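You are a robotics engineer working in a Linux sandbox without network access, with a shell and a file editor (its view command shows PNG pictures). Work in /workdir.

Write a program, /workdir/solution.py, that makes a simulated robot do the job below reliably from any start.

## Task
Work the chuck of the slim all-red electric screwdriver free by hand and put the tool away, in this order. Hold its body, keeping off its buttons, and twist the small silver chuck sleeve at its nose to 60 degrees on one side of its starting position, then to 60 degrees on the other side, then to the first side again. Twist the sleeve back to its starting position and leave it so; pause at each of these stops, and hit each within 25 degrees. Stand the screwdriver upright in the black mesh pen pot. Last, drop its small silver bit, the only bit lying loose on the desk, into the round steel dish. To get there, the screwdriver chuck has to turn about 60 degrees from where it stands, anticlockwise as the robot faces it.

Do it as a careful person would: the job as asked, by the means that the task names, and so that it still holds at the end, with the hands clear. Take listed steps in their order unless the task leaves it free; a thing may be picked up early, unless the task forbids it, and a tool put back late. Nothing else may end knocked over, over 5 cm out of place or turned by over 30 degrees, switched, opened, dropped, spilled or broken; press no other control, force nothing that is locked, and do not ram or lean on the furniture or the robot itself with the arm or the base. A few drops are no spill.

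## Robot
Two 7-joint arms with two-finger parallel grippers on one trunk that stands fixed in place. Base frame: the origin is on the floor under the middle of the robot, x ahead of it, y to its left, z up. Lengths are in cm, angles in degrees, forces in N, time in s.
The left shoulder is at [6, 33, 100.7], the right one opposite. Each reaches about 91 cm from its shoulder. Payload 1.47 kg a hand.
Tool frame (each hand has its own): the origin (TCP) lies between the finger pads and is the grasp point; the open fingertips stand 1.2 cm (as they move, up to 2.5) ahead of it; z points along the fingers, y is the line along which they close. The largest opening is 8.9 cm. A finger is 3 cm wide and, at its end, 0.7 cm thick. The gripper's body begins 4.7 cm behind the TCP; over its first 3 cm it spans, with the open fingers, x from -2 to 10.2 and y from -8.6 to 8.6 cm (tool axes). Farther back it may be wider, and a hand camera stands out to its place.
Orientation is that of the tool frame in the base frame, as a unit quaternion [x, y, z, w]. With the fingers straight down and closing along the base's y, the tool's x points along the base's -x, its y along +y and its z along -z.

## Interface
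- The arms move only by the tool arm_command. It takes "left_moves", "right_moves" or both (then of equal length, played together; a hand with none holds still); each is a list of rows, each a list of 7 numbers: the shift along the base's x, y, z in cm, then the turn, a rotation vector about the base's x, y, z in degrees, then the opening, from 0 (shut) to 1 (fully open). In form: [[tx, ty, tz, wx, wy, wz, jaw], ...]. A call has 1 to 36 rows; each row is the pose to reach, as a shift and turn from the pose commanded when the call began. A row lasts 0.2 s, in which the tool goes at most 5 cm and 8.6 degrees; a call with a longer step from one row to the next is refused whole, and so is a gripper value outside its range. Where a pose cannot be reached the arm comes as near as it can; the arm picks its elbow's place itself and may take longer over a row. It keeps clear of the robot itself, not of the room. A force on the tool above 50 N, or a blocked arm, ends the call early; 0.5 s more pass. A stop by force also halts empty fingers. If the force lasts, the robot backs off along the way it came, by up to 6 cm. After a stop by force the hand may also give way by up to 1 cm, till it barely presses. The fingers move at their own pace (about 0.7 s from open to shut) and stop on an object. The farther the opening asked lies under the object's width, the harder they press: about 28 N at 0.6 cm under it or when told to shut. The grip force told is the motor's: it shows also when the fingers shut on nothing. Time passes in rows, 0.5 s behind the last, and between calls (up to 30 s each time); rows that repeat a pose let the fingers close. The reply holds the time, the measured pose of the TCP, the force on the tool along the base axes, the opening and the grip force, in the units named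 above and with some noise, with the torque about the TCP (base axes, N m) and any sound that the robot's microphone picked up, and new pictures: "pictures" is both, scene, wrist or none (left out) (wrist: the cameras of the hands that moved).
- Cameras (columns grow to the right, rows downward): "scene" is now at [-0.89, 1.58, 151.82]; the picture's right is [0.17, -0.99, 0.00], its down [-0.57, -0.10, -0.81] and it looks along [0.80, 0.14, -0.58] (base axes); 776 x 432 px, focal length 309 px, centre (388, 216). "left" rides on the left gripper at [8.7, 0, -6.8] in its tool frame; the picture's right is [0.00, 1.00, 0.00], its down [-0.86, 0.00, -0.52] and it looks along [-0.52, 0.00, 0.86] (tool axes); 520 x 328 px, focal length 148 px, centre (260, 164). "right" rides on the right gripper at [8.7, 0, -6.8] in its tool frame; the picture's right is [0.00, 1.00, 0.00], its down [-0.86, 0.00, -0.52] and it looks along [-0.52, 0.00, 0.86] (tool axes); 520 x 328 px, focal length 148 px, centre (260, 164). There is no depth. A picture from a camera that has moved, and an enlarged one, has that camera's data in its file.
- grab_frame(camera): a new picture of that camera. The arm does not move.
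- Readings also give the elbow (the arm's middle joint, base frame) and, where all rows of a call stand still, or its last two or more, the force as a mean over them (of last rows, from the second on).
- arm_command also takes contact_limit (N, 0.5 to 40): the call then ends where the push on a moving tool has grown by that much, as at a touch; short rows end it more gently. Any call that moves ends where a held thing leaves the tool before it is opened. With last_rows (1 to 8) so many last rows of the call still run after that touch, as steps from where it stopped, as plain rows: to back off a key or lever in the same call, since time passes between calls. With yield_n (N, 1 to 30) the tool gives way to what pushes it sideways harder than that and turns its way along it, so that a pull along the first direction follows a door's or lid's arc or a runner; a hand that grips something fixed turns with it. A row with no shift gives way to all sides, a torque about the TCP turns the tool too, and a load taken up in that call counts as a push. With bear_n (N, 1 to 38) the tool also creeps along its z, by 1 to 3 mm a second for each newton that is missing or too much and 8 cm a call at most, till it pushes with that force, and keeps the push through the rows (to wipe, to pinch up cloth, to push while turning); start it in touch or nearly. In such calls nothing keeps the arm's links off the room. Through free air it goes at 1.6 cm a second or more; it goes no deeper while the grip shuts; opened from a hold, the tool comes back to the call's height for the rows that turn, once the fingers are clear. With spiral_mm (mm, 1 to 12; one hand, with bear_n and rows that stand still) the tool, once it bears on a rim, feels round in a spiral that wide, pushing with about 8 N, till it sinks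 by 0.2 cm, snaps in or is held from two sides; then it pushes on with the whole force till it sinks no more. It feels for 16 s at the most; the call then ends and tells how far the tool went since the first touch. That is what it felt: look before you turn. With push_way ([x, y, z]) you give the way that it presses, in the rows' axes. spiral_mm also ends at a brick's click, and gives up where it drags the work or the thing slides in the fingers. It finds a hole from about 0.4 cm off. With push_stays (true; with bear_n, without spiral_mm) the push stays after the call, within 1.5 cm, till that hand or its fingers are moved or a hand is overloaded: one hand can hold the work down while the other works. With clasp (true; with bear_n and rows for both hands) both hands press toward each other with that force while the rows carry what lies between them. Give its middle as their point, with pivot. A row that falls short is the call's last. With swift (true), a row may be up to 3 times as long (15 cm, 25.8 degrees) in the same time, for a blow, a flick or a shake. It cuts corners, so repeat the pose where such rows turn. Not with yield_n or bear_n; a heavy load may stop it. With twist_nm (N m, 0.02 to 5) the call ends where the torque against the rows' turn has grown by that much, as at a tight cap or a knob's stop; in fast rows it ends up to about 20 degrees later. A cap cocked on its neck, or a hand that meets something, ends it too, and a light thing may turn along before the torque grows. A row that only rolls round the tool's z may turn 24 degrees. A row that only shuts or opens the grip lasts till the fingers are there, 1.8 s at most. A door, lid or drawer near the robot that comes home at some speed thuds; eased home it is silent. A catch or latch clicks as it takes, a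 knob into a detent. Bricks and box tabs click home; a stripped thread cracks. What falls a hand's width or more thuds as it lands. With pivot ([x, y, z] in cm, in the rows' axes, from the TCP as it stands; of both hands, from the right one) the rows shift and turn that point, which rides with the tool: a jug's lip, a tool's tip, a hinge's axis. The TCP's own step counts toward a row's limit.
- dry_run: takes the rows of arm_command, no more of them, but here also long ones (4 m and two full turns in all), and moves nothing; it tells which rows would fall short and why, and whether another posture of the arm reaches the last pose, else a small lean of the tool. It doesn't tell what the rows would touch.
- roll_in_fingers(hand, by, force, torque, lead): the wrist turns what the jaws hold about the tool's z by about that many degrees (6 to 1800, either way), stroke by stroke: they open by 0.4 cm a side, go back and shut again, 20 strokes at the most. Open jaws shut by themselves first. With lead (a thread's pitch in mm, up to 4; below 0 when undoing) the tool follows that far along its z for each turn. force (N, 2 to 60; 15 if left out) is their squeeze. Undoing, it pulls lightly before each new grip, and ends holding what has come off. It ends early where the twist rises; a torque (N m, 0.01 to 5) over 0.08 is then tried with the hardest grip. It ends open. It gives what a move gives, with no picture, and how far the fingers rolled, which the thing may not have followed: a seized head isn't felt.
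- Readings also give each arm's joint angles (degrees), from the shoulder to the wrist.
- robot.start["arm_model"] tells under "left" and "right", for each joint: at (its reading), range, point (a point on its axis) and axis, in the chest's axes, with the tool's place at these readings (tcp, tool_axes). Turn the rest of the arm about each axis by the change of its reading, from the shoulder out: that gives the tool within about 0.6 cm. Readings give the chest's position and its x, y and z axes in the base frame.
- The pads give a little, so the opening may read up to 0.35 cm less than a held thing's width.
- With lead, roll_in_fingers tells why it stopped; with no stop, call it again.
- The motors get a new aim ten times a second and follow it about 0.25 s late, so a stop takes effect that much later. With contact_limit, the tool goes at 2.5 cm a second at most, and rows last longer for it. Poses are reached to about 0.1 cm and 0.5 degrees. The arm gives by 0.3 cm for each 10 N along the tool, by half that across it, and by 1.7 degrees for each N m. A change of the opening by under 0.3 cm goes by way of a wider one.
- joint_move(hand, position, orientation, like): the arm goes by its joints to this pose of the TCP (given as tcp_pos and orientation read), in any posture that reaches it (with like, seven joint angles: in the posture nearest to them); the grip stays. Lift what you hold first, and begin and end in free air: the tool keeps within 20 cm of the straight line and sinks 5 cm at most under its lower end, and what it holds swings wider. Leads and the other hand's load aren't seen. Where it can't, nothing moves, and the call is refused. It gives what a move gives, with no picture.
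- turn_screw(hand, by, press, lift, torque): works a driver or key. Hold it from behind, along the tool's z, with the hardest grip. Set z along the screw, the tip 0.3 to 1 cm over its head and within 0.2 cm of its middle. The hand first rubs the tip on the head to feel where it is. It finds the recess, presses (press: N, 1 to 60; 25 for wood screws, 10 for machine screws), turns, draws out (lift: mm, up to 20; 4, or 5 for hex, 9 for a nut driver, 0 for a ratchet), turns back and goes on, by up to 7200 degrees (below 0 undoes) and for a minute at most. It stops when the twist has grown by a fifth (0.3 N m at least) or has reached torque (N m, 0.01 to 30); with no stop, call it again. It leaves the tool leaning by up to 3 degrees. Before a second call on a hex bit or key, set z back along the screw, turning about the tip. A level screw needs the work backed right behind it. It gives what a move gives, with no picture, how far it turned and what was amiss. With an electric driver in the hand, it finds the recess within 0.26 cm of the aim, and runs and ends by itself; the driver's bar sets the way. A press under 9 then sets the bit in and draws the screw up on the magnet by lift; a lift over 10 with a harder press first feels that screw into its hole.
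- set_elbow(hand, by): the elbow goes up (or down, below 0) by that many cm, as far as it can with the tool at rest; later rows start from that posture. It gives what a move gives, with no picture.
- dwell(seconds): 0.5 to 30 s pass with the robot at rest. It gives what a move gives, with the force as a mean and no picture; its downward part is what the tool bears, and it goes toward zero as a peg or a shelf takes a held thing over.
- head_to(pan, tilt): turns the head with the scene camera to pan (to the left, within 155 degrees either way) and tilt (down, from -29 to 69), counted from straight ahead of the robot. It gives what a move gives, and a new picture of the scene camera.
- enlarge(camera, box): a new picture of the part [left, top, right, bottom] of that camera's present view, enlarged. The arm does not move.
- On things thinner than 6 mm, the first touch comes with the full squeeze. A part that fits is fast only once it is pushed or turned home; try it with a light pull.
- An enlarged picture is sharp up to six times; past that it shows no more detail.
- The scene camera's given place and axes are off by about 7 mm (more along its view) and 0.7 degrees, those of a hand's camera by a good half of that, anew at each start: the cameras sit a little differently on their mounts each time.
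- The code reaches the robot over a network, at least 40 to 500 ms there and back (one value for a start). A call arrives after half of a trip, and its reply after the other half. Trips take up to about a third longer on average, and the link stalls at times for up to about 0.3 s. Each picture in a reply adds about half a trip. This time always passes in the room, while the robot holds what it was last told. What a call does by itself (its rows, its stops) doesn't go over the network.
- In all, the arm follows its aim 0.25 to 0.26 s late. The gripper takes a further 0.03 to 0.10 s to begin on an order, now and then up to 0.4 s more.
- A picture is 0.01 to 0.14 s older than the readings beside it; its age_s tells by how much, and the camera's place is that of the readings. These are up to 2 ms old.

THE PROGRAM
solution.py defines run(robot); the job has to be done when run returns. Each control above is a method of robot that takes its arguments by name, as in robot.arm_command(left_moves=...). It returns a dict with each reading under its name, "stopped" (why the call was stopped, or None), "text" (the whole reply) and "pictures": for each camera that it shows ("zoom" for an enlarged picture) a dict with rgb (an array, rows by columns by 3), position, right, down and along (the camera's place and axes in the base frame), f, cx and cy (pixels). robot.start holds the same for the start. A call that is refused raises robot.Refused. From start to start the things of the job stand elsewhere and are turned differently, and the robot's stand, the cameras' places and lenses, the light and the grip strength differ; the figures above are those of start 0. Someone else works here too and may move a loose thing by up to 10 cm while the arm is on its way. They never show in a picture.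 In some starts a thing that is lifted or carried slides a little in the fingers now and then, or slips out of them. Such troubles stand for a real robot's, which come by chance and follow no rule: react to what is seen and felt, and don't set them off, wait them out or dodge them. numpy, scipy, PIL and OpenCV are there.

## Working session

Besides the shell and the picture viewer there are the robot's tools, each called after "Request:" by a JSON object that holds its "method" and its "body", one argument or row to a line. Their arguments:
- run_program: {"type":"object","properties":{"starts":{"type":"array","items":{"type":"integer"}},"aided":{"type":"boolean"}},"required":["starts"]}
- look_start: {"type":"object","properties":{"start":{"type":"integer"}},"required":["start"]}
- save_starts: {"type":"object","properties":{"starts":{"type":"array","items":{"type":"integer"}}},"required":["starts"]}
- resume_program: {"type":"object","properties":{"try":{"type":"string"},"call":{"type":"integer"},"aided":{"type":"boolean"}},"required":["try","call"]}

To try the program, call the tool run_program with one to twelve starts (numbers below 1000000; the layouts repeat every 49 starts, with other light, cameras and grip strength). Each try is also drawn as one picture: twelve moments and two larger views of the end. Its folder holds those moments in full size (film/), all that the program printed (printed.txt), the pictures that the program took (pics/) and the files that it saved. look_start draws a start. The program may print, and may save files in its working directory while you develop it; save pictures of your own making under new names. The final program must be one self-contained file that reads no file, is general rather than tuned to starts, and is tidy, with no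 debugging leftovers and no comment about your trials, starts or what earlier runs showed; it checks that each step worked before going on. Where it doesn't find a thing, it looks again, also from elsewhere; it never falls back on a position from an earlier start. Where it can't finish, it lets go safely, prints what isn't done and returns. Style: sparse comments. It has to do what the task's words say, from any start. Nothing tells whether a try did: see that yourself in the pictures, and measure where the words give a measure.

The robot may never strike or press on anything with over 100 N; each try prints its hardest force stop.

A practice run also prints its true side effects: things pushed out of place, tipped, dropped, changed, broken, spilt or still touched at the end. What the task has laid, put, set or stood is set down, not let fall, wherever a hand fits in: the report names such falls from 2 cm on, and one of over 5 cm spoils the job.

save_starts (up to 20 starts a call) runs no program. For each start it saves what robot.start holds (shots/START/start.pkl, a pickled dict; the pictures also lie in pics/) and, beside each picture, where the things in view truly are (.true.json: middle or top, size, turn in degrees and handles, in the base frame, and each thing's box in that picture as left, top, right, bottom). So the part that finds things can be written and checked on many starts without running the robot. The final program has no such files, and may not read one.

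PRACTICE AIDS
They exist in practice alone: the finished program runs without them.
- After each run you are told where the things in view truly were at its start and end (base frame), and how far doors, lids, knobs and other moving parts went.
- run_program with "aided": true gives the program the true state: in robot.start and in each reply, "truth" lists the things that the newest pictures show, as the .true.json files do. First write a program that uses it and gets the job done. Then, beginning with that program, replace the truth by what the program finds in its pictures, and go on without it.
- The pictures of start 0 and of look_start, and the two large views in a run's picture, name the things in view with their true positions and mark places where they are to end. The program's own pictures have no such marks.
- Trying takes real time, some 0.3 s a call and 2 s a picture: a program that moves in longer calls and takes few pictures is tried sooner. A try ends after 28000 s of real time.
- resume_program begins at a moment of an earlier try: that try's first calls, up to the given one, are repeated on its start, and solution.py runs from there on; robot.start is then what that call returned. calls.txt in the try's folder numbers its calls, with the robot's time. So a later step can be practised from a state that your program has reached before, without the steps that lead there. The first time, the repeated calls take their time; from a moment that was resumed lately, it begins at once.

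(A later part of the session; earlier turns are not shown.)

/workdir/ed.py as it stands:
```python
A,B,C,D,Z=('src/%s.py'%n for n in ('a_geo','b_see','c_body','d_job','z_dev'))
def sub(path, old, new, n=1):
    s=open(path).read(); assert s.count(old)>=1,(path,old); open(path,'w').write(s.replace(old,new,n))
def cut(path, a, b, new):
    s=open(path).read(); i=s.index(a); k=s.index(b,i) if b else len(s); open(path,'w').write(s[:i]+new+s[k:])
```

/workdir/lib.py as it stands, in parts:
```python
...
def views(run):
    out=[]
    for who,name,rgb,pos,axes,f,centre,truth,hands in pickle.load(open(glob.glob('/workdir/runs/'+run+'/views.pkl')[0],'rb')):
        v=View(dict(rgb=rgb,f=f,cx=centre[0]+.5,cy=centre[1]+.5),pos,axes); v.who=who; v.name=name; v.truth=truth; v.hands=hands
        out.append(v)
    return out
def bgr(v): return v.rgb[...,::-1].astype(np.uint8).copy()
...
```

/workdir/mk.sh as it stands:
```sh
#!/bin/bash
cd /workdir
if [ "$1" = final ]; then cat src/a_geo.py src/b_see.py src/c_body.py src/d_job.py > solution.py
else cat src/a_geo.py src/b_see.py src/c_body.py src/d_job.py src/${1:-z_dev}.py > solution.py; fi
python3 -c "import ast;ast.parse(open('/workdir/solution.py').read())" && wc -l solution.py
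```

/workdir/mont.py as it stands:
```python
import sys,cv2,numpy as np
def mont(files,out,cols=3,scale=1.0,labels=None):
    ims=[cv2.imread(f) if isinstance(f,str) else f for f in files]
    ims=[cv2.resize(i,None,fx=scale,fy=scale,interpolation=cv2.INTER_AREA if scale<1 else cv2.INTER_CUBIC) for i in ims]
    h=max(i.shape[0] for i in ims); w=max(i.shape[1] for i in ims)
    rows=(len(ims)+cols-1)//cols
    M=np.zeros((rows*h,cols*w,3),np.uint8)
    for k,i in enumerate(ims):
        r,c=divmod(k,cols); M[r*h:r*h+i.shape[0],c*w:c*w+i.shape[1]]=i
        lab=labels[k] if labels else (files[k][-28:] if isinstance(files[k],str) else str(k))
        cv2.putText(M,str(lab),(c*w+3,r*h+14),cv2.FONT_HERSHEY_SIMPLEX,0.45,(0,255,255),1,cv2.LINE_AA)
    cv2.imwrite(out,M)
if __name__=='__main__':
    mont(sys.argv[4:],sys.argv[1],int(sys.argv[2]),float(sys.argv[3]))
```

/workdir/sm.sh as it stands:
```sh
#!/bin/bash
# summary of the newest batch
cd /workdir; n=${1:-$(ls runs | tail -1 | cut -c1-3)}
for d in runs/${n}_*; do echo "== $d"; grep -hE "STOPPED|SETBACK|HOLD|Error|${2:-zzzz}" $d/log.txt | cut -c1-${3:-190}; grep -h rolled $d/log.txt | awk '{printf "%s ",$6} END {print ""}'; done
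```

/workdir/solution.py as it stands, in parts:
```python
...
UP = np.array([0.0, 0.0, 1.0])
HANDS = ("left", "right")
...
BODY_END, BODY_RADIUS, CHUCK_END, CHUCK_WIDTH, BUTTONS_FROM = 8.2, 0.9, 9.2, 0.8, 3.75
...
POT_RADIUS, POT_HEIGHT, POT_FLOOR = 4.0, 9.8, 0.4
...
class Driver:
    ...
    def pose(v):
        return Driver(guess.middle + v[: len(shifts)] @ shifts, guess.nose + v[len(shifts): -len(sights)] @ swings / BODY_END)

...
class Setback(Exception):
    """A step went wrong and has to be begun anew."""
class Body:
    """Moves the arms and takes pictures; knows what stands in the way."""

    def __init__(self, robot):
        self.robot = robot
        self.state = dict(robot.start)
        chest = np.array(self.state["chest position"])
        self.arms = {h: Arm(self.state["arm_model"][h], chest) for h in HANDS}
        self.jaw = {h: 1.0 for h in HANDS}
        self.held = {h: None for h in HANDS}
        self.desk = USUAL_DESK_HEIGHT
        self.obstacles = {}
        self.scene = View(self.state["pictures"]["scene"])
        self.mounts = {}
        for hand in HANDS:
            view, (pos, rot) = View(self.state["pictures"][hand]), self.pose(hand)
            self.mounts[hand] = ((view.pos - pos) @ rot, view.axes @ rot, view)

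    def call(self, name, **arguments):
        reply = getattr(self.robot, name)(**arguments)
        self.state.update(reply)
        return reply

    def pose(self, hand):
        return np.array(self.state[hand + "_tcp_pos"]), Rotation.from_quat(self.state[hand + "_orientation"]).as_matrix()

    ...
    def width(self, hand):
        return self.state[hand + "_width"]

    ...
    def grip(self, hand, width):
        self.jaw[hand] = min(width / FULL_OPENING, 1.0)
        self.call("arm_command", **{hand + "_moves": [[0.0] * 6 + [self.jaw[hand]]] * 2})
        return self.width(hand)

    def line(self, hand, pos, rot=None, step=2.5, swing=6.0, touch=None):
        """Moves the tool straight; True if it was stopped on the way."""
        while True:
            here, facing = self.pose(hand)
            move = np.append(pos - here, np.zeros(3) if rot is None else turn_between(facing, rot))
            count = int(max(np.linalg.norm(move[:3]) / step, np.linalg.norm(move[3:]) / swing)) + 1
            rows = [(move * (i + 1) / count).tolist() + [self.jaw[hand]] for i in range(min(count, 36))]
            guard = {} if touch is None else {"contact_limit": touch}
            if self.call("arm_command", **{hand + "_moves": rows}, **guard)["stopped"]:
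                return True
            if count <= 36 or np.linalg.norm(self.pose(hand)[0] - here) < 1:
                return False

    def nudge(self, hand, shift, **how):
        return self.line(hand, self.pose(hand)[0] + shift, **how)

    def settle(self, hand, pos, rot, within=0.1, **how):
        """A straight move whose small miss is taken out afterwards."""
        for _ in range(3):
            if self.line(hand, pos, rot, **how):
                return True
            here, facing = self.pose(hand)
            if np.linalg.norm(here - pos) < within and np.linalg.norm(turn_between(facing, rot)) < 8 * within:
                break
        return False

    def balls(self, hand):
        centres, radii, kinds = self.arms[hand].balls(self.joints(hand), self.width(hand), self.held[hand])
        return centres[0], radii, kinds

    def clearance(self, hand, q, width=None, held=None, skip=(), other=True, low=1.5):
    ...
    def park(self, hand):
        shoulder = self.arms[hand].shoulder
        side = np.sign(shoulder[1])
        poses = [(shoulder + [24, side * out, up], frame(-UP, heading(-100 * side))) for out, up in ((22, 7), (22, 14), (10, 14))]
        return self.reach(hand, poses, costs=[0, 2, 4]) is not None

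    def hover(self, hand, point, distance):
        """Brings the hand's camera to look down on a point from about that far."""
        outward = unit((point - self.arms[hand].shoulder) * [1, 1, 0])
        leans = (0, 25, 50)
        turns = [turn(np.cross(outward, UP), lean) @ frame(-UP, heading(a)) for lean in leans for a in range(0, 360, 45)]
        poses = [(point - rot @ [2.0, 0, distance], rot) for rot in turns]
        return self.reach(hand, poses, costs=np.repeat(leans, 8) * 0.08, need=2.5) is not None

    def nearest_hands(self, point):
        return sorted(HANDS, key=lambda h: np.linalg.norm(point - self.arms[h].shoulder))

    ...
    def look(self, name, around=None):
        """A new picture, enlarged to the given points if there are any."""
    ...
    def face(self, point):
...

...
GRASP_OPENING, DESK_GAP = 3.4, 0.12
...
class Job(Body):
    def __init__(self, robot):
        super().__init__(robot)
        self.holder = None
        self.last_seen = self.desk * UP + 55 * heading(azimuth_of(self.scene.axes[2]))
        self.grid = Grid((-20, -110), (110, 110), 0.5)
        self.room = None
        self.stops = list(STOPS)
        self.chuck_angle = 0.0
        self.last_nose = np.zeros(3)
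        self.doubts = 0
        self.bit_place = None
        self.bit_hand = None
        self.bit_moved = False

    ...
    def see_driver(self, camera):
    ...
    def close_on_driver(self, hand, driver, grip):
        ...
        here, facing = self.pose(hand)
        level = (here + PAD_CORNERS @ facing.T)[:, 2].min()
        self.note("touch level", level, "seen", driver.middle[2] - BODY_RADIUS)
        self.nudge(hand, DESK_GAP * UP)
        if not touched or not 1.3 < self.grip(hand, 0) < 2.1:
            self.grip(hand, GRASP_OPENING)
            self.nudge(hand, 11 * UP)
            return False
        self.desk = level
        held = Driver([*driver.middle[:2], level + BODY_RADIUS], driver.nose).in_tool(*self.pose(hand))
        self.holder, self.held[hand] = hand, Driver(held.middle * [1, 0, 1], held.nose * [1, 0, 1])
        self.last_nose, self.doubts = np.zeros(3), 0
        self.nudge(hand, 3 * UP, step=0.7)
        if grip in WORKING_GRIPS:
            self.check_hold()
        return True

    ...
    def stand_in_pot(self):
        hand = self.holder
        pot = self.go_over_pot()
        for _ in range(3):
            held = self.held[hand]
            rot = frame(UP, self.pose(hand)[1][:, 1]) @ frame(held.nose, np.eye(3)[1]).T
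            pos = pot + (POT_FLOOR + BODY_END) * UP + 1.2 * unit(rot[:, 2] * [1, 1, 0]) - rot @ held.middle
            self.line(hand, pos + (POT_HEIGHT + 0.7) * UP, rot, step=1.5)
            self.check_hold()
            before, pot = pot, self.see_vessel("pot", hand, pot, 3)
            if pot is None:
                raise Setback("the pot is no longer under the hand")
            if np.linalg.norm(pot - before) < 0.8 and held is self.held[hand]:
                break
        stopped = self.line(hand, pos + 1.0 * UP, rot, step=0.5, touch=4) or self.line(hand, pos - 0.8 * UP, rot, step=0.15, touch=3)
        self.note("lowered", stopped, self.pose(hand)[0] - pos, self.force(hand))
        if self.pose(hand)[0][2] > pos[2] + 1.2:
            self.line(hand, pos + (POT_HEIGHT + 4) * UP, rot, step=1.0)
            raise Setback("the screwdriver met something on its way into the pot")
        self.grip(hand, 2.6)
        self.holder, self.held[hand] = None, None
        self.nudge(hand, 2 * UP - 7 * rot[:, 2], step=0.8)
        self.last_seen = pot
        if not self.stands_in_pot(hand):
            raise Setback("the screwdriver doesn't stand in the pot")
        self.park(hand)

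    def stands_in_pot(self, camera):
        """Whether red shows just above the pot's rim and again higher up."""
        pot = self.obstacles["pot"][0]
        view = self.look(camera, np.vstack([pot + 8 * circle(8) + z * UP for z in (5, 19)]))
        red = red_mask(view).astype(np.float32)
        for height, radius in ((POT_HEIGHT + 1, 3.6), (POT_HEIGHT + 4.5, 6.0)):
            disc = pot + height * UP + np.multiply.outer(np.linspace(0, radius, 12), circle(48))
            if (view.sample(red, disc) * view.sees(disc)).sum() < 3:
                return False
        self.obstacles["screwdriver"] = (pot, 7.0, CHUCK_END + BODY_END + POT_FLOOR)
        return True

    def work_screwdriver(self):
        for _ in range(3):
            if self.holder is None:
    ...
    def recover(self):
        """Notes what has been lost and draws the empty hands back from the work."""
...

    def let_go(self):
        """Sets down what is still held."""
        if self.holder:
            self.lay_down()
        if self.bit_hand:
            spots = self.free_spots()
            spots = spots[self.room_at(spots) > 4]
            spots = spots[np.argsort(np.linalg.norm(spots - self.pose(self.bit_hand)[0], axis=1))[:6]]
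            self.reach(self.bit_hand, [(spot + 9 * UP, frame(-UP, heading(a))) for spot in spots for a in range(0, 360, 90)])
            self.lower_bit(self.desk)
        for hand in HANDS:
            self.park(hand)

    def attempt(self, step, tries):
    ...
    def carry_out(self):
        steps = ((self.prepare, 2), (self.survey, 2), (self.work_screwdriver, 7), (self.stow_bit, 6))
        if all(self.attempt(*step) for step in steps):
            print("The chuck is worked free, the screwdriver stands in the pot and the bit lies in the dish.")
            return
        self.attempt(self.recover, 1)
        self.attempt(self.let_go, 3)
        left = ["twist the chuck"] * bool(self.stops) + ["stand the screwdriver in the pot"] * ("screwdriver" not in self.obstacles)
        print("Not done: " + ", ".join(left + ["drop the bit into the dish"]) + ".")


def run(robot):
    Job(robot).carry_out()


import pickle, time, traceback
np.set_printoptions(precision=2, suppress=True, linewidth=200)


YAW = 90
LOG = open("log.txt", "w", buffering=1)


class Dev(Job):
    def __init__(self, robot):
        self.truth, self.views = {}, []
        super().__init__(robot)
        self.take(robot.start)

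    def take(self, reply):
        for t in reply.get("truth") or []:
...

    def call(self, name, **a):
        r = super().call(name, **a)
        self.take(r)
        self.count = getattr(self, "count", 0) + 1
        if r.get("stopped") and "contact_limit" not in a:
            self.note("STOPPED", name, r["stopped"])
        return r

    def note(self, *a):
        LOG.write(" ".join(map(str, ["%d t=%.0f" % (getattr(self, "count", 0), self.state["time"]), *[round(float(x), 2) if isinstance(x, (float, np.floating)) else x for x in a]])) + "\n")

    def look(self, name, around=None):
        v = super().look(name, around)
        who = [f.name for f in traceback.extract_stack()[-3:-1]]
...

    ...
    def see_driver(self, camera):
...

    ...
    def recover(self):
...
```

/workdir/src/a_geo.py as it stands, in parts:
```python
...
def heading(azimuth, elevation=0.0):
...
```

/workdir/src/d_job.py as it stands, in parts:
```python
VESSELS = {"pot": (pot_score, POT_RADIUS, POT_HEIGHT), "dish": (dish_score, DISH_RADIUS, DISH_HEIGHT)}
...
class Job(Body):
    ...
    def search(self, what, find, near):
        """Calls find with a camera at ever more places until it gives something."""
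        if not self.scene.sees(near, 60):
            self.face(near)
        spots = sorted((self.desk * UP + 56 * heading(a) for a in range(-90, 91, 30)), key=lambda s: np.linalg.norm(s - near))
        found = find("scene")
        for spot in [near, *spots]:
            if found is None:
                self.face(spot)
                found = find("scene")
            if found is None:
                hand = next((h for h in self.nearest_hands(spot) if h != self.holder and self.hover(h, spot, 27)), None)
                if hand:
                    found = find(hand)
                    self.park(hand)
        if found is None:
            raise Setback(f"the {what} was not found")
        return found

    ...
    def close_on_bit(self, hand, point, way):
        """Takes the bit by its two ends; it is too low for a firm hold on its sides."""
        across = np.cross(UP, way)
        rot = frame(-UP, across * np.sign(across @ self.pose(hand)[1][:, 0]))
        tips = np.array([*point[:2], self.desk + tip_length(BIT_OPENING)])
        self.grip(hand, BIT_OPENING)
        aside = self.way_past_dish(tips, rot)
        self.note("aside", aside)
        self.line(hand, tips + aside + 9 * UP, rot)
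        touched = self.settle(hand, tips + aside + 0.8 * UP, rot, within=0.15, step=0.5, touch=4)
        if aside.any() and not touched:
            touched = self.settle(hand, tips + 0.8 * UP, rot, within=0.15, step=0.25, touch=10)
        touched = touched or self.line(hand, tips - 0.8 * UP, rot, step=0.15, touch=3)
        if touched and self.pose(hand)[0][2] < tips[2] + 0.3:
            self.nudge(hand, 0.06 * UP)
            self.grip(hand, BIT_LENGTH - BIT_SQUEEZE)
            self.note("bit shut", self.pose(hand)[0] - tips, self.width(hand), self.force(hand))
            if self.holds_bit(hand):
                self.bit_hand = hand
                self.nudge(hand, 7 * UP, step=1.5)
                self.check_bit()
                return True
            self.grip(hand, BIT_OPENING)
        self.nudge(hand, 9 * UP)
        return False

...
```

Request:
{"method": "run_program", "body": {
  "starts": [27,11,12,14,15,16,17,18],
  "aided": true
}}

```text
start 27: the program ran to its end; ended at 224 s after 166 calls; force stops 0; side effects: none; picture: runs/021_start27/film.png
truly, at the start (base frame, cm): red electric screwdriver middle [56.7, 1.4, 75.9], turned -158.0 degrees; pen pot top [52.6, -8.8, 75.4], turned 73.0 degrees; dish top [57.5, 24.8, 76.4], turned 97.0 degrees; pen pot middle [52.6, -8.8, 79.9], turned 73.0 degrees; steel parts dish middle [57.5, 24.8, 77.1], turned 97.0 degrees
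truly, at the end (base frame, cm): red electric screwdriver middle [54.0, -8.5, 83.6], turned -50.0 degrees; pen pot top [52.6, -8.8, 75.4], turned 73.0 degrees; fitted cross bit middle [57.4, 25.0, 76.6], turned -91.0 degrees; dish top [57.5, 24.8, 76.4], turned 97.0 degrees
truly, parts that move: screwdriver chuck turns from 0 (shut) to 360 (open) degrees: 0 at the start, -60.1 to 60.5 on the way, 0.5 at the end; screwdriver tighten button slides from 0 (shut) to 1 (open) mm: -0 at the start, -0 to -0 on the way, -0 at the end; screwdriver loosen button slides from 0 (shut) to 1 (open) mm: -0 at the start, -0 to -0 on the way, -0 at the end; keyboard second shift key slides from 0 (shut) to 3 (open) mm: -0 at the start, -0 to -0 on the way, -0 at the end; keyboard enter key slides from 0 (shut) to 3 (open) mm: -0 at the start, -0 to -0 on the way, -0 at the end; keyboard backspace key slides from 0 (shut) to 3 (open) mm: -0 at the start, -0 to -0 on the way, -0 at the end; keyboard right arrow key slides from 0 (shut) to 3 (open) mm: -0 at the start, -0 to -0 on the way, -0 at the end; keyboard down arrow key slides from 0 (shut) to 3 (open) mm: -0 at the start, -0 to -0 on the way, -0 at the end
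The chuck is worked free, the screwdriver stands in the pot and the bit lies in the dish.

start 11: the program ran to its end; ended at 175 s after 132 calls; force stops 0; side effects: none; picture: runs/021_start11/film.png
truly, at the start (base frame, cm): red electric screwdriver middle [63.5, 2.2, 75.9], turned -122.0 degrees; pen pot top [61.8, -14.8, 75.4], turned 166.0 degrees; dish top [56.5, 43.4, 76.4], turned -17.0 degrees; pen pot middle [61.8, -14.8, 79.9], turned 166.0 degrees; black adapter plug middle [74.5, -10.6, 75.4], turned -160.0 degrees; marker pen middle [72.5, -26.0, 75.9], turned -84.0 degrees; steel parts dish middle [56.5, 43.4, 77.1], turned -17.0 degrees; black wireless mouse middle [79.9, 8.2, 77.2], turned -86.0 degrees; mouse menu button middle [82.5, 7.2, 78.7], slid to -0.0 (shut 0.0, open 0.1); mouse main button middle [82.4, 9.6, 78.7], slid to -0.0 (shut 0.0, open 0.1)
truly, at the end (base frame, cm): red electric screwdriver middle [62.0, -14.0, 83.6], turned -11.0 degrees; pen pot top [61.8, -14.8, 75.4], turned 166.0 degrees; fitted cross bit middle [57.5, 42.2, 76.6], turned -61.0 degrees; dish top [56.5, 43.4, 76.4], turned -16.0 degrees; steel parts dish middle [56.5, 43.4, 77.1], turned -16.0 degrees
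truly, parts that move: mouse menu button slides from 0 (shut) to 1 (open) mm: -0 at the start, -0 to -0 on the way, -0 at the end; mouse main button slides from 0 (shut) to 1 (open) mm: -0 at the start, -0 to -0 on the way, -0 at the end; screwdriver loosen button slides from 0 (shut) to 1 (open) mm: -0 at the start, -0 to -0 on the way, -0 at the end; mouse wheel turns from 0 (shut) to 360 (open) degrees: 0 at the start, 0 to 0 on the way, 0 at the end; screwdriver chuck turns from 0 (shut) to 360 (open) degrees: 0 at the start, -59.8 to 60 on the way, 0.4 at the end; screwdriver tighten button slides from 0 (shut) to 1 (open) mm: -0 at the start, -0 to -0 on the way, -0 at the end; keyboard right arrow key slides from 0 (shut) to 3 (open) mm: -0 at the start, -0 to -0 on the way, -0 at the end; keyboard page down key slides from 0 (shut) to 3 (open) mm: -0 at the start, -0 to -0 on the way, -0 at the end
The chuck is worked free, the screwdriver stands in the pot and the bit lies in the dish.

start 12: the program ran to its end; ended at 185 s after 132 calls; force stops 0; side effects: none; picture: runs/021_start12/film.png
truly, at the start (base frame, cm): red electric screwdriver middle [43.9, -2.8, 75.9], turned 165.0 degrees; pen pot top [57.3, -17.3, 75.4], turned -123.0 degrees; dish top [47.5, 40.3, 76.4], turned 131.0 degrees; pen pot middle [57.3, -17.3, 79.9], turned -123.0 degrees; steel parts dish middle [47.5, 40.3, 77.1], turned 131.0 degrees; black adapter plug middle [69.5, -10.6, 75.4], turned -160.0 degrees; marker pen middle [67.5, -26.0, 75.9], turned -84.0 degrees
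truly, at the end (base frame, cm): red electric screwdriver middle [58.0, -17.9, 83.6], turned 29.0 degrees; pen pot top [57.3, -17.3, 75.4], turned -123.0 degrees; fitted cross bit middle [47.4, 39.8, 76.6], turned -63.0 degrees; dish top [47.5, 40.3, 76.4], turned 131.0 degrees; steel parts dish middle [47.5, 40.3, 77.1], turned 131.0 degrees
truly, parts that move: screwdriver chuck turns from 0 (shut) to 360 (open) degrees: 0 at the start, -60.5 to 59.4 on the way, -0.2 at the end; screwdriver loosen button slides from 0 (shut) to 1 (open) mm: -0 at the start, -0 to -0 on the way, -0 at the end; screwdriver tighten button slides from 0 (shut) to 1 (open) mm: -0 at the start, -0 to -0 on the way, -0 at the end; keyboard right arrow key slides from 0 (shut) to 3 (open) mm: -0 at the start, -0 to -0 on the way, -0 at the end; mouse menu button slides from 0 (shut) to 1 (open) mm: -0 at the start, -0 to -0 on the way, -0 at the end; mouse main button slides from 0 (shut) to 1 (open) mm: -0 at the start, -0 to -0 on the way, -0 at the end; keyboard down arrow key slides from 0 (shut) to 3 (open) mm: -0 at the start, -0 to -0 on the way, -0 at the end; keyboard page down key slides from 0 (shut) to 3 (open) mm: -0 at the start, -0 to -0 on the way, -0 at the end
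The chuck is worked free, the screwdriver stands in the pot and the bit lies in the dish.

start 14: the program ran to its end; ended at 176 s after 143 calls; force stops 0; side effects: none; picture: runs/021_start14/film.png
truly, at the start (base frame, cm): red electric screwdriver middle [68.8, 3.7, 75.9], turned 123.0 degrees; pen pot top [53.5, -16.9, 75.4], turned 55.0 degrees; dish top [59.1, 45.6, 76.4], turned -135.0 degrees; pen pot middle [53.5, -16.9, 79.9], turned 55.0 degrees
truly, at the end (base frame, cm): red electric screwdriver middle [53.6, -18.0, 83.6], turned -97.0 degrees; pen pot top [53.5, -16.9, 75.4], turned 54.0 degrees; fitted cross bit middle [57.6, 45.6, 76.6], turned -61.0 degrees; dish top [59.1, 45.6, 76.4], turned -135.0 degrees; steel parts dish middle [59.1, 45.6, 77.1], turned -135.0 degrees
truly, parts that move: screwdriver chuck turns from 0 (shut) to 360 (open) degrees: 0 at the start, -59.4 to 61.3 on the way, 1.3 at the end; keyboard fn key slides from 0 (shut) to 3 (open) mm: -0 at the start, -0 to -0 on the way, -0 at the end; keyboard space key slides from 0 (shut) to 3 (open) mm: -0 at the start, -0 to -0 on the way, -0 at the end; keyboard second control key slides from 0 (shut) to 3 (open) mm: -0 at the start, -0 to -0 on the way, -0 at the end; keyboard left arrow key slides from 0 (shut) to 3 (open) mm: -0 at the start, -0 to -0 on the way, -0 at the end; keyboard down arrow key slides from 0 (shut) to 3 (open) mm: -0 at the start, -0 to -0 on the way, -0 at the end; keyboard right arrow key slides from 0 (shut) to 3 (open) mm: -0 at the start, -0 to -0 on the way, -0 at the end; keyboard alt key slides from 0 (shut) to 3 (open) mm: -0 at the start, -0 to -0 on the way, -0 at the end
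The chuck is worked free, the screwdriver stands in the pot and the bit lies in the dish.

start 15: the program ran to its end; ended at 219 s after 131 calls; force stops 0; side effects: none; picture: runs/021_start15/film.png
truly, at the start (base frame, cm): red electric screwdriver middle [61.8, 5.5, 75.9], turned -178.0 degrees; pen pot top [73.3, -12.6, 75.4], turned -10.0 degrees; dish top [66.2, 48.2, 76.4], turned 69.0 degrees; pen pot middle [73.3, -12.6, 79.9], turned -10.0 degrees
truly, at the end (base frame, cm): red electric screwdriver middle [74.5, -12.8, 83.6], turned -72.0 degrees; pen pot top [73.3, -12.6, 75.4], turned -10.0 degrees; fitted cross bit middle [64.8, 48.4, 76.6], turned -60.0 degrees; dish top [66.2, 48.2, 76.4], turned 69.0 degrees
truly, parts that move: screwdriver chuck turns from 0 (shut) to 360 (open) degrees: 0 at the start, -60 to 60.3 on the way, -0.2 at the end; screwdriver tighten button slides from 0 (shut) to 1 (open) mm: -0 at the start, -0 to -0 on the way, -0 at the end; screwdriver loosen button slides from 0 (shut) to 1 (open) mm: -0 at the start, -0 to -0 on the way, -0 at the end; keyboard enter key slides from 0 (shut) to 3 (open) mm: -0 at the start, -0 to -0 on the way, -0 at the end; keyboard backspace key slides from 0 (shut) to 3 (open) mm: -0 at the start, -0 to -0 on the way, -0 at the end; keyboard space key slides from 0 (shut) to 3 (open) mm: -0 at the start, -0 to -0 on the way, -0 at the end; keyboard right arrow key slides from 0 (shut) to 3 (open) mm: -0 at the start, -0 to -0 on the way, -0 at the end; keyboard down arrow key slides from 0 (shut) to 3 (open) mm: -0 at the start, -0 to -0 on the way, -0 at the end
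The chuck is worked free, the screwdriver stands in the pot and the bit lies in the dish.

start 16: the program ran to its end; ended at 332 s after 275 calls; force stops 0; side effects: none; picture: runs/021_start16/film.png
truly, at the start (base frame, cm): red electric screwdriver middle [48.3, -7.8, 75.9], turned 142.0 degrees; pen pot top [64.0, -24.1, 75.4], turned 153.0 degrees; dish top [55.5, 33.3, 76.4], turned -20.0 degrees; steel parts dish middle [55.5, 33.3, 77.1], turned -20.0 degrees; pen pot middle [64.0, -24.1, 79.9], turned 153.0 degrees; drive adapter cable middle [70.7, 33.3, 75.5]
truly, at the end (base frame, cm): red electric screwdriver middle [64.5, -23.6, 83.6], turned 169.0 degrees; pen pot top [64.0, -24.1, 75.4], turned 153.0 degrees; fitted cross bit middle [55.4, 33.0, 76.6], turned -60.0 degrees; dish top [55.5, 33.3, 76.4], turned -20.0 degrees
truly, parts that move: keyboard second control key slides from 0 (shut) to 3 (open) mm: -0 at the start, -0 to -0 on the way, -0 at the end; keyboard left arrow key slides from 0 (shut) to 3 (open) mm: -0 at the start, -0 to -0 on the way, -0 at the end; keyboard fn key slides from 0 (shut) to 3 (open) mm: -0 at the start, -0 to -0 on the way, -0 at the end; keyboard down arrow key slides from 0 (shut) to 3 (open) mm: -0 at the start, -0 to -0 on the way, -0 at the end; keyboard second alt key slides from 0 (shut) to 3 (open) mm: -0 at the start, -0 to -0 on the way, -0 at the end; keyboard right arrow key slides from 0 (shut) to 3 (open) mm: -0 at the start, -0 to -0 on the way, -0 at the end; screwdriver chuck turns from 0 (shut) to 360 (open) degrees: 0 at the start, -60 to 60.1 on the way, 0.5 at the end; screwdriver tighten button slides from 0 (shut) to 1 (open) mm: -0 at the start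, -0 to -0 on the way, -0 at the end
Setback: the left arm was stopped: stopped (left hand): the held thing left the tool; the commanded pose is now the measured one.
Setback: the left arm was stopped: stopped (left hand): the held thing left the tool; the commanded pose is now the measured one.
Setback: the screwdriver slipped out.
Setback: the left arm was stopped: stopped (right hand): the held thing left the tool; the commanded pose is now the measured one.
Setback: the screwdriver slipped out.
Setback: the left arm was stopped: stopped (right hand): the held thing left the tool; the commanded pose is now the measured one.
The chuck is worked free, the screwdriver stands in the pot and the bit lies in the dish.

start 17: the program ran to its end; ended at 160 s after 129 calls; force stops 0; side effects: none; picture: runs/021_start17/film.png
truly, at the start (base frame, cm): red electric screwdriver middle [56.9, -3.0, 75.9], turned 125.0 degrees; pen pot top [61.3, -33.1, 75.4], turned 167.0 degrees; dish top [53.1, 34.6, 76.4], turned 113.0 degrees; steel parts dish middle [53.1, 34.6, 77.1], turned 113.0 degrees; drive adapter cable middle [70.7, 33.3, 75.5]; pen pot middle [61.3, -33.1, 79.9], turned 167.0 degrees; keyboard fn key middle [76.5, 20.5, 77.1], slid to -0.0 (shut 0.0, open 0.3); keyboard second alt key middle [76.5, 22.4, 77.1], slid to -0.0 (shut 0.0, open 0.3); keyboard second control key middle [76.4, 18.6, 77.1], slid to -0.0 (shut 0.0, open 0.3); keyboard left arrow key middle [76.4, 16.7, 77.1], slid to -0.0 (shut 0.0, open 0.3); keyboard down arrow key middle [76.4, 14.8, 77.1], slid to -0.0 (shut 0.0, open 0.3)
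truly, at the end (base frame, cm): red electric screwdriver middle [61.7, -34.1, 83.6], turned -138.0 degrees; pen pot top [61.3, -33.1, 75.4], turned 167.0 degrees; fitted cross bit middle [53.1, 34.3, 76.6], turned -60.0 degrees; dish top [53.1, 34.6, 76.4], turned 114.0 degrees; screwdriver loosen button middle [60.8, -34.4, 88.0], slid to -0.0 (shut 0.0, open 0.1); steel parts dish middle [53.1, 34.6, 77.1], turned 114.0 degrees
truly, parts that move: keyboard fn key slides from 0 (shut) to 3 (open) mm: -0 at the start, -0 to -0 on the way, -0 at the end; keyboard second alt key slides from 0 (shut) to 3 (open) mm: -0 at the start, -0 to -0 on the way, -0 at the end; keyboard second control key slides from 0 (shut) to 3 (open) mm: -0 at the start, -0 to -0 on the way, -0 at the end; keyboard left arrow key slides from 0 (shut) to 3 (open) mm: -0 at the start, -0 to -0 on the way, -0 at the end; keyboard down arrow key slides from 0 (shut) to 3 (open) mm: -0 at the start, -0 to -0 on the way, -0 at the end; screwdriver chuck turns from 0 (shut) to 360 (open) degrees: 0 at the start, -59.7 to 60.4 on the way, 0.5 at the end; keyboard space key slides from 0 (shut) to 3 (open) mm: -0 at the start, -0 to -0 on the way, -0 at the end; keyboard alt key slides from 0 (shut) to 3 (open) mm: -0 at the start, -0 to -0 on the way, -0 at the end
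The chuck is worked free, the screwdriver stands in the pot and the bit lies in the dish.

start 18: the program ran to its end; ended at 169 s after 132 calls; force stops 0; side effects: none; picture: runs/021_start18/film.png
truly, at the start (base frame, cm): red electric screwdriver middle [53.6, -4.4, 75.9], turned -111.0 degrees; pen pot top [52.7, -26.0, 75.4], turned -51.0 degrees; dish top [47.0, 25.2, 76.4], turned 5.0 degrees; pen pot middle [52.7, -26.0, 79.9], turned -51.0 degrees; steel parts dish middle [47.0, 25.2, 77.1], turned 5.0 degrees; black adapter plug middle [74.5, -15.6, 75.4], turned -160.0 degrees; marker pen middle [72.5, -31.0, 75.9], turned -84.0 degrees
truly, at the end (base frame, cm): red electric screwdriver middle [52.9, -25.0, 83.6], turned 35.0 degrees; pen pot top [52.7, -26.0, 75.4], turned -51.0 degrees; fitted cross bit middle [47.0, 25.1, 76.6], turned -60.0 degrees; dish top [47.0, 25.2, 76.4], turned 5.0 degrees
truly, parts that move: screwdriver chuck turns from 0 (shut) to 360 (open) degrees: 0 at the start, -60.1 to 59.9 on the way, -0.4 at the end; screwdriver tighten button slides from 0 (shut) to 1 (open) mm: -0 at the start, -0 to -0 on the way, -0 at the end; screwdriver loosen button slides from 0 (shut) to 1 (open) mm: -0 at the start, -0 to -0 on the way, -0 at the end; mouse menu button slides from 0 (shut) to 1 (open) mm: -0 at the start, -0 to -0 on the way, -0 at the end; keyboard second shift key slides from 0 (shut) to 3 (open) mm: -0 at the start, -0 to -0 on the way, -0 at the end; keyboard enter key slides from 0 (shut) to 3 (open) mm: -0 at the start, -0 to -0 on the way, -0 at the end; keyboard right arrow key slides from 0 (shut) to 3 (open) mm: -0 at the start, -0 to -0 on the way, -0 at the end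; mouse main button slides from 0 (shut) to 1 (open) mm: -0 at the start, -0 to -0 on the way, -0 at the end
The chuck is worked free, the screwdriver stands in the pot and the bit lies in the dish.
```

```bash
cd /workdir && sed -i 's/|END|lowered|/|/' sm.sh && ./sm.sh 021 'TRUTH|lay|aside \[.*[1-9]' 200 | head -90
```

```text
== runs/021_start11
60.0 -59.8 60.0 0.4 
== runs/021_start12
59.4 -60.4 59.4 -0.3 
== runs/021_start14
60.7 -59.3 61.3 1.2 
== runs/021_start15
60.3 -59.9 59.7 -0.2 
== runs/021_start16
43 t=49 STOPPED joint_move stopped (left hand): the held thing left the tool; the commanded pose is now the measured one
43 t=49 SETBACK the left arm was stopped: stopped (left hand): the held thing left the tool; the commanded pose is now the measured one [('left', 0.01, array([49.73, -5.64, 88.52])), ('right', 8.88, a
46 t=50 TRUTH ('red elect', [58.2, -6.4, 75.9], 180, 96.0) ('fitted cr', [51.6, 10.0, 75.2], 90, -90.0)
116 t=146 STOPPED joint_move stopped (left hand): the held thing left the tool; the commanded pose is now the measured one
116 t=146 SETBACK the left arm was stopped: stopped (left hand): the held thing left the tool; the commanded pose is now the measured one [('left', 0.0, array([ 63.84, -18.47,  99.13])), ('right', 3.0
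119 t=148 TRUTH ('red elect', [50.1, -22.6, 75.9], 90, -125.0) ('fitted cr', [51.6, 10.0, 75.2], 90, -90.0)
148 t=185 SETBACK the screwdriver slipped out [('left', 3.41, array([ 29.98,  55.02, 107.7 ])), ('right', 0.01, array([ 48.92, -24.21,  81.02]))]
151 t=187 TRUTH ('red elect', [50.2, -22.6, 75.9], 90, -125.0) ('fitted cr', [51.6, 10.0, 75.2], 90, -90.0)
153 t=189 STOPPED joint_move stopped (right hand): the held thing left the tool; the commanded pose is now the measured one
153 t=189 SETBACK the left arm was stopped: stopped (right hand): the held thing left the tool; the commanded pose is now the measured one [('left', 3.41, array([ 29.98,  55.02, 107.7 ])), ('right', 0
155 t=191 TRUTH ('red elect', [50.2, -22.6, 75.9], 90, -125.0) ('fitted cr', [51.6, 10.0, 75.2], 90, -90.0)
183 t=223 SETBACK the screwdriver slipped out [('left', 3.41, array([ 30.  ,  55.01, 107.7 ])), ('right', 0.33, array([ 49.13, -24.16,  80.99]))]
186 t=224 TRUTH ('red elect', [50.2, -22.6, 75.9], 90, -125.0) ('fitted cr', [51.6, 10.0, 75.2], 90, -90.0)
188 t=227 STOPPED joint_move stopped (right hand): the held thing left the tool; the commanded pose is now the measured one
188 t=227 SETBACK the left arm was stopped: stopped (right hand): the held thing left the tool; the commanded pose is now the measured one [('left', 3.41, array([ 30.  ,  55.01, 107.71])), ('right', 0
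190 t=229 TRUTH ('red elect', [50.2, -22.6, 75.9], 90, -125.0) ('fitted cr', [51.6, 10.0, 75.2], 90, -90.0)
59.8 -60.0 60.1 0.4 
== runs/021_start17
59.8 -59.7 60.4 0.4 
== runs/021_start18
59.9 -60.0 59.6 -0.3 
== runs/021_start27
43 t=52 lay {'middle': array([60.  , 10.  , 75.88]), 'nose': array([-0.94,  0.35,  0.  ])}
60.5 -60.1 60.2 0.4 
```

```bash
cd /workdir && awk '$1>=30 && $1<=240' runs/021_start16/log.txt | grep -vE "see (pot|dish)|STOPPED|rolled" | cut -c1-150; cat > t_x.py <<'E'
exec(open('lib.py').read())
V=views('021_start16')
ids=[i for i,v in enumerate(V) if v.who[-1] in('see_tail',)]
ids=[ids[k] for k in (1,3,5,7,9)]+[i for i,v in enumerate(V) if v.who[-1]=='recover' and v.name!='scene'][:4]
mont([bgr(V[i]) for i in ids],'v/a.png',3,0.9,ids)
E
python3 t_x.py
```

```text
31 t=33 see_tail mid [ 0.08 -0.05  0.16]
34 t=36 see_tail mid [ 0.03 -0.04  0.16]
36 t=40 touch level 74.98 seen 75.16
40 t=44 hold w=1.79 mid [ 0.04  0.01 -0.01]
40 t=44 picked left
43 t=49 SETBACK the left arm was stopped: stopped (left hand): the held thing left the tool; the commanded pose is now the measured one [('left', 0.01
46 t=50 TRUTH ('red elect', [58.2, -6.4, 75.9], 180, 96.0) ('fitted cr', [51.6, 10.0, 75.2], 90, -90.0)
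54 t=61 see_driver scene mid [ 0.71  1.88 -0.02]
60 t=67 see_driver left mid [ 0.05 -0.11  0.18]
64 t=67 grip left (35, 1.7) 2.14 True
68 t=75 see_tail mid [ 0.   -0.07  0.18]
70 t=77 see_tail mid [-0.01 -0.05  0.18]
72 t=81 touch level 74.99 seen 75.18
76 t=84 hold w=1.82 mid [-0.05 -0.08 -0.02]
76 t=84 picked left
79 t=91 station 0 4.8 [ 7.66 56.2  16.06 64.16 41.21 78.57 63.19] [ 27.42  27.38  -0.01  72.91   0.01  79.7  -92.59]
80 t=91 hold w=1.82 mid [ 0.04  0.01 -0.04]
88 t=101 see_chuck mid [ 0.03  0.05 -0.08] nose [-0.01 -0.01 -0.  ] chuck [-0.01  0.07 -0.08]
116 t=146 SETBACK the left arm was stopped: stopped (left hand): the held thing left the tool; the commanded pose is now the measured one [('left', 0.
119 t=148 TRUTH ('red elect', [50.1, -22.6, 75.9], 90, -125.0) ('fitted cr', [51.6, 10.0, 75.2], 90, -90.0)
127 t=162 see_driver scene mid [ 0.76  1.74 -0.01]
133 t=168 see_driver right mid [0.07 0.04 0.19]
137 t=168 grip right (35, 1.7) 1.86 True
141 t=175 see_tail mid [0.   0.01 0.19]
143 t=177 see_tail mid [ 0.01 -0.    0.19]
145 t=181 touch level 74.98 seen 75.19
148 t=185 SETBACK the screwdriver slipped out [('left', 3.41, array([ 29.98,  55.02, 107.7 ])), ('right', 0.01, array([ 48.92, -24.21,  81.02]))]
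151 t=187 TRUTH ('red elect', [50.2, -22.6, 75.9], 90, -125.0) ('fitted cr', [51.6, 10.0, 75.2], 90, -90.0)
153 t=189 SETBACK the left arm was stopped: stopped (right hand): the held thing left the tool; the commanded pose is now the measured one [('left', 3
155 t=191 TRUTH ('red elect', [50.2, -22.6, 75.9], 90, -125.0) ('fitted cr', [51.6, 10.0, 75.2], 90, -90.0)
162 t=200 see_driver scene mid [ 0.74  1.71 -0.02]
168 t=206 see_driver right mid [0.03 0.   0.2 ]
172 t=206 grip right (35, 1.7) 1.88 True
176 t=214 see_tail mid [-0.02 -0.01  0.2 ]
178 t=215 see_tail mid [-0.02 -0.04  0.2 ]
180 t=219 touch level 75.01 seen 75.2
183 t=223 SETBACK the screwdriver slipped out [('left', 3.41, array([ 30.  ,  55.01, 107.7 ])), ('right', 0.33, array([ 49.13, -24.16,  80.99]))]
186 t=224 TRUTH ('red elect', [50.2, -22.6, 75.9], 90, -125.0) ('fitted cr', [51.6, 10.0, 75.2], 90, -90.0)
188 t=227 SETBACK the left arm was stopped: stopped (right hand): the held thing left the tool; the commanded pose is now the measured one [('left', 3
190 t=229 TRUTH ('red elect', [50.2, -22.6, 75.9], 90, -125.0) ('fitted cr', [51.6, 10.0, 75.2], 90, -90.0)
197 t=237 see_driver scene mid [0.75 1.73 0.01]
203 t=245 see_driver right mid [0.03 0.03 0.18]
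207 t=245 grip right (35, 1.7) 1.87 True
211 t=253 see_tail mid [0.01 0.03 0.18]
213 t=255 see_tail mid [0.02 0.01 0.18]
215 t=258 touch level 74.99 seen 75.18
219 t=262 hold w=1.81 mid [0.08 0.   0.04]
219 t=262 picked right
227 t=271 hold w=1.81 mid [-0.02 -0.09  0.14]
231 t=273 hold w=1.81 mid [-0.04 -0.03  0.18]
235 t=280 lowered True [ 0.   -0.04  0.19] [-0.1 -0.4 -0.5]
```

View /workdir/v/a.png

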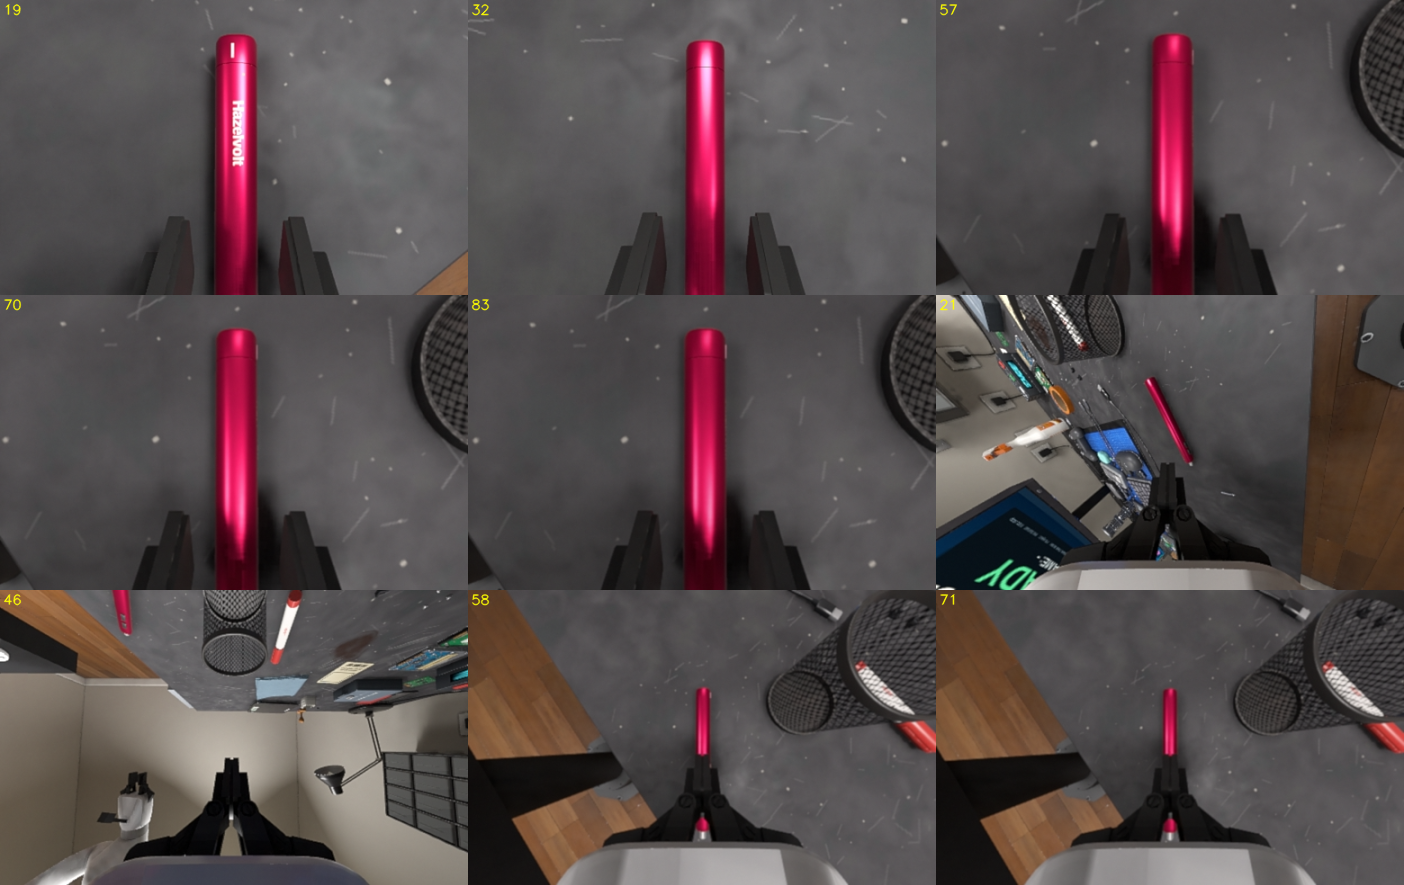

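```bash
cd /workdir && python3 - <<'E'
exec(open('/workdir/ed.py').read())
sub(D,'''        self.desk = level
''','''        self.desk = self.touched_level = min(level, self.touched_level)
''')
sub(D,'''        self.doubts = 0
        self.bit_place''','''        self.touched_level = np.inf
        self.doubts = 0
        self.bit_place''')
cut(D,'''        for hand in HANDS:
            if hand not in (self.holder, self.bit_hand):''','    def let_go','''        empty = [hand for hand in HANDS if hand not in (self.holder, self.bit_hand)]
        for hand in empty:
            if self.width(hand) < 3:
                self.grip(hand, GRASP_OPENING)
        for hand in empty:
            pos, rot = self.pose(hand)
            if pos[2] < self.desk + 26:
                self.nudge(hand, 3 * UP - 6 * rot[:, 2], step=1.0)
            self.park(hand)

''')
sub(D,'''        if not self.stands_in_pot(hand):
            raise Setback("the screwdriver doesn't stand in the pot")
        self.park(hand)
''','''        if not self.stands_in_pot(hand):
            raise Setback("the screwdriver doesn't stand in the pot")
        self.note_stowed()
        self.park(hand)

    def note_stowed(self):
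        self.obstacles["screwdriver"] = (self.obstacles["pot"][0], 7.0, POT_FLOOR + BODY_END + CHUCK_END)
''')
sub(D,'''        self.obstacles["screwdriver"] = (pot, 7.0, CHUCK_END + BODY_END + POT_FLOOR)
        return True

    def work_screwdriver(self):
''','''        return True

    def already_in_pot(self):
        """Whether the head and a hand both see the screwdriver in the pot, and neither sees it lying."""
        pot = self.obstacles["pot"][0]
        self.face(pot)
        if self.see_driver("scene") or not self.stands_in_pot("scene"):
            return False
        self.note_stowed()
        hand = next((h for h in self.nearest_hands(pot) if self.hover(h, pot * [0.85, 0.85, 1], 27)), None)
        found = hand is None or not self.see_driver(hand) and self.stands_in_pot(hand)
        if hand:
            self.park(hand)
        if not found:
            del self.obstacles["screwdriver"]
        return found

    def work_screwdriver(self):
        if not self.stops and self.holder is None and self.already_in_pot():
            return
''')
sub(D,"(self.work_screwdriver, 7), (self.stow_bit, 6)","(self.work_screwdriver, 15), (self.stow_bit, 10)")
sub(Z,'''    def call(self, name, **a):
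''','''    def call(self, name, **a):
        hand = getattr(self, "holder", None) or getattr(self, "bit_hand", None)
        if DROP and hand and self.jaw[hand] < 0.3 and (a.get("hand") == hand or hand + "_moves" in a and np.abs(a[hand + "_moves"][-1][:3]).max() > 2.5):
            self.rng = getattr(self, "rng", None) or np.random.default_rng(int(abs(self.scene.pos[0]) * 1e4) + SEED)
            kind = "driver" if self.holder else "bit"
            self.drops = getattr(self, "drops", {"driver": 0, "bit": 0})
            if self.drops[kind] < 3 and self.rng.random() < DROP:
                self.drops[kind] += 1
                self.note("DROP", kind, self.pose(hand)[0], [f.name for f in traceback.extract_stack()[-5:-1]])
                for jaw in (0.45, 0.45, self.jaw[hand]):
                    self.state.update(self.robot.arm_command(**{hand + "_moves": [[0.0] * 6 + [jaw]] * 2}))
                if name == "joint_move": raise Setback("test drop")
''')
sub(Z,'YAW = 90','DROP, SEED = 0, 0')
open('src/x5.py','w').write(open(Z).read().split("def run(robot)")[0]+'''
def run(robot):
    j = Dev.__new__(Dev)
    def conv(x):
        if isinstance(x, tuple) and x and isinstance(x[0], str) and x[0] == 'OBJ':
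            o = globals()[x[1]].__new__(globals()[x[1]]); o.__dict__.update(x[2]); return o
        if isinstance(x, dict): return {k: conv(v) for k, v in x.items()}
        if isinstance(x, tuple): return tuple(conv(v) for v in x)
        return x
    import base64, zlib
    j.__dict__.update(conv(pickle.loads(zlib.decompress(base64.b64decode(STATE)))))
    j.robot, j.views = robot, []
    j.state.update(robot.start)
    j.recover(); j.face(j.bit_place)
    j.attempt(j.stow_bit, 3)
    j.face(j.bit_place); j.look("scene")
    j.note("END", *[(k[:9], j.truth[k]["centre"], j.truth[k].get("yaw")) for k in ("fitted cross bit", "steel parts dish")])
    robot.head_to(pan=150, tilt=-20)
''')
import pickle,zlib,base64,numpy as np
j=pickle.load(open('runs/020_start27/job.pkl','rb'))
j['state'].pop('pictures')
def small(o):
    o[2]['rgb']=np.zeros((2,2,3),np.float32); o[2]['light']=None
small(j['scene']); [small(m[2]) for m in j['mounts'].values()]
j['room']=np.round(j['room']*2)/2
open('src/x5.py','a').write("\nSTATE=%r\n"%base64.b64encode(zlib.compress(pickle.dumps(j))).decode())
E
./mk.sh x5; ls -la solution.py
```

```text
1606 solution.py
-rw-r--r-- 1 agent agent 101948 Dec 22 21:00 solution.py
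```

Request:
{"method": "resume_program", "body": {
  "try": "020_start27",
  "call": 201,
  "aided": true
}}

```text
start 27: the program ran to its end; ended at 396 s after 158 calls; force stops 0; side effects: none; picture: runs/022_start27/film.png
truly, at the start (base frame, cm): red electric screwdriver middle [56.7, 1.4, 75.9], turned -158.0 degrees; pen pot top [52.6, -8.8, 75.4], turned 73.0 degrees; dish top [57.5, 24.8, 76.4], turned 97.0 degrees; pen pot middle [52.6, -8.8, 79.9], turned 73.0 degrees; steel parts dish middle [57.5, 24.8, 77.1], turned 97.0 degrees
truly, at the end (base frame, cm): fitted cross bit middle [56.8, 27.2, 76.6], turned -60.0 degrees; dish top [56.8, 26.9, 76.4], turned 93.0 degrees
truly, parts that move: keyboard enter key slides from 0 (shut) to 3 (open) mm: -0 at the start, -0 to -0 on the way, -0 at the end; keyboard space key slides from 0 (shut) to 3 (open) mm: -0 at the start, -0 to -0 on the way, -0 at the end; keyboard shift key slides from 0 (shut) to 3 (open) mm: -0 at the start, -0 to -0 on the way, -0 at the end; keyboard caps key slides from 0 (shut) to 3 (open) mm: -0 at the start, -0 to -0 on the way, -0 at the end; screwdriver chuck turns from 0 (shut) to 360 (open) degrees: 0.2 at the start, 0.2 to 0.2 on the way, 0.2 at the end; keyboard down arrow key slides from 0 (shut) to 3 (open) mm: -0 at the start, -0 to -0 on the way, -0 at the end; keyboard left arrow key slides from 0 (shut) to 3 (open) mm: -0 at the start, -0 to -0 on the way, -0 at the end; keyboard right arrow key slides from 0 (shut) to 3 (open) mm: -0 at the start, -0 to -0 on the way, -0 at the end
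```

```bash
cd /workdir && cat runs/022*/log.txt | cut -c1-160
```

```text
1094 t=238 TRUTH ('red elect', [54.1, -8.7, 83.6], 90, -97.0) ('fitted cr', [61.2, 18.7, 75.2], 90, -83.0)
1102 t=251 see pot scene None
1118 t=251 see_bit scene None
1133 t=262 see_bit scene None
1149 t=275 see_bit left None
1166 t=290 see_bit scene None
1181 t=301 see_bit left None
1197 t=314 see_bit scene None
1201 t=328 see_bit left [-0.09  0.   -0.02]
1209 t=340 see_bit left [ 0.1  -0.05 -0.02]
1213 t=340 see dish left [ 0.03 -0.03]
1214 t=344 aside [ 1.84 -2.98  0.  ]
1225 t=361 see_bit left [ 0.11 -0.05 -0.02]
1229 t=361 see dish left [0.01 0.25]
1230 t=365 aside [ 0.23 -0.44  0.  ]
1236 t=376 bit shut [-0.01 -0.03  0.18] 2.8 [ 0.1 -0.5  1.2]
1240 t=380 see dish left [-0.01  0.1 ]
1242 t=385 dish touch True [ 0.01 -0.02  0.06] 2.8
1249 t=393 END ('fitted cr', [56.8, 27.2, 76.6], -60.0) ('steel par', [56.8, 26.9, 77.1], 93.0)
```

```bash
cd /workdir && python3 - <<'E'
exec(open('/workdir/ed.py').read())
sub(D,'''        spots = sorted((self.desk * UP + 56 * heading(a) for a in range(-90, 91, 30)), key=lambda s: np.linalg.norm(s - near))
''','''        spots = [self.desk * UP + 56 * heading(a) for a in range(-90, 91, 30)]
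        spots += [self.obstacles[name][0] + 16 * heading(a) for name in VESSELS if name in self.obstacles for a in (-90, 0, 90)]
        spots.sort(key=lambda spot: np.linalg.norm(spot - near))
''')
sub(D,"step=0.25, touch=10)","step=0.25, touch=15)")
sub(Z,'DROP, SEED = 0, 0','DROP, SEED = 0.22, 0')
E
./mk.sh
```

```text
1605 solution.py
```

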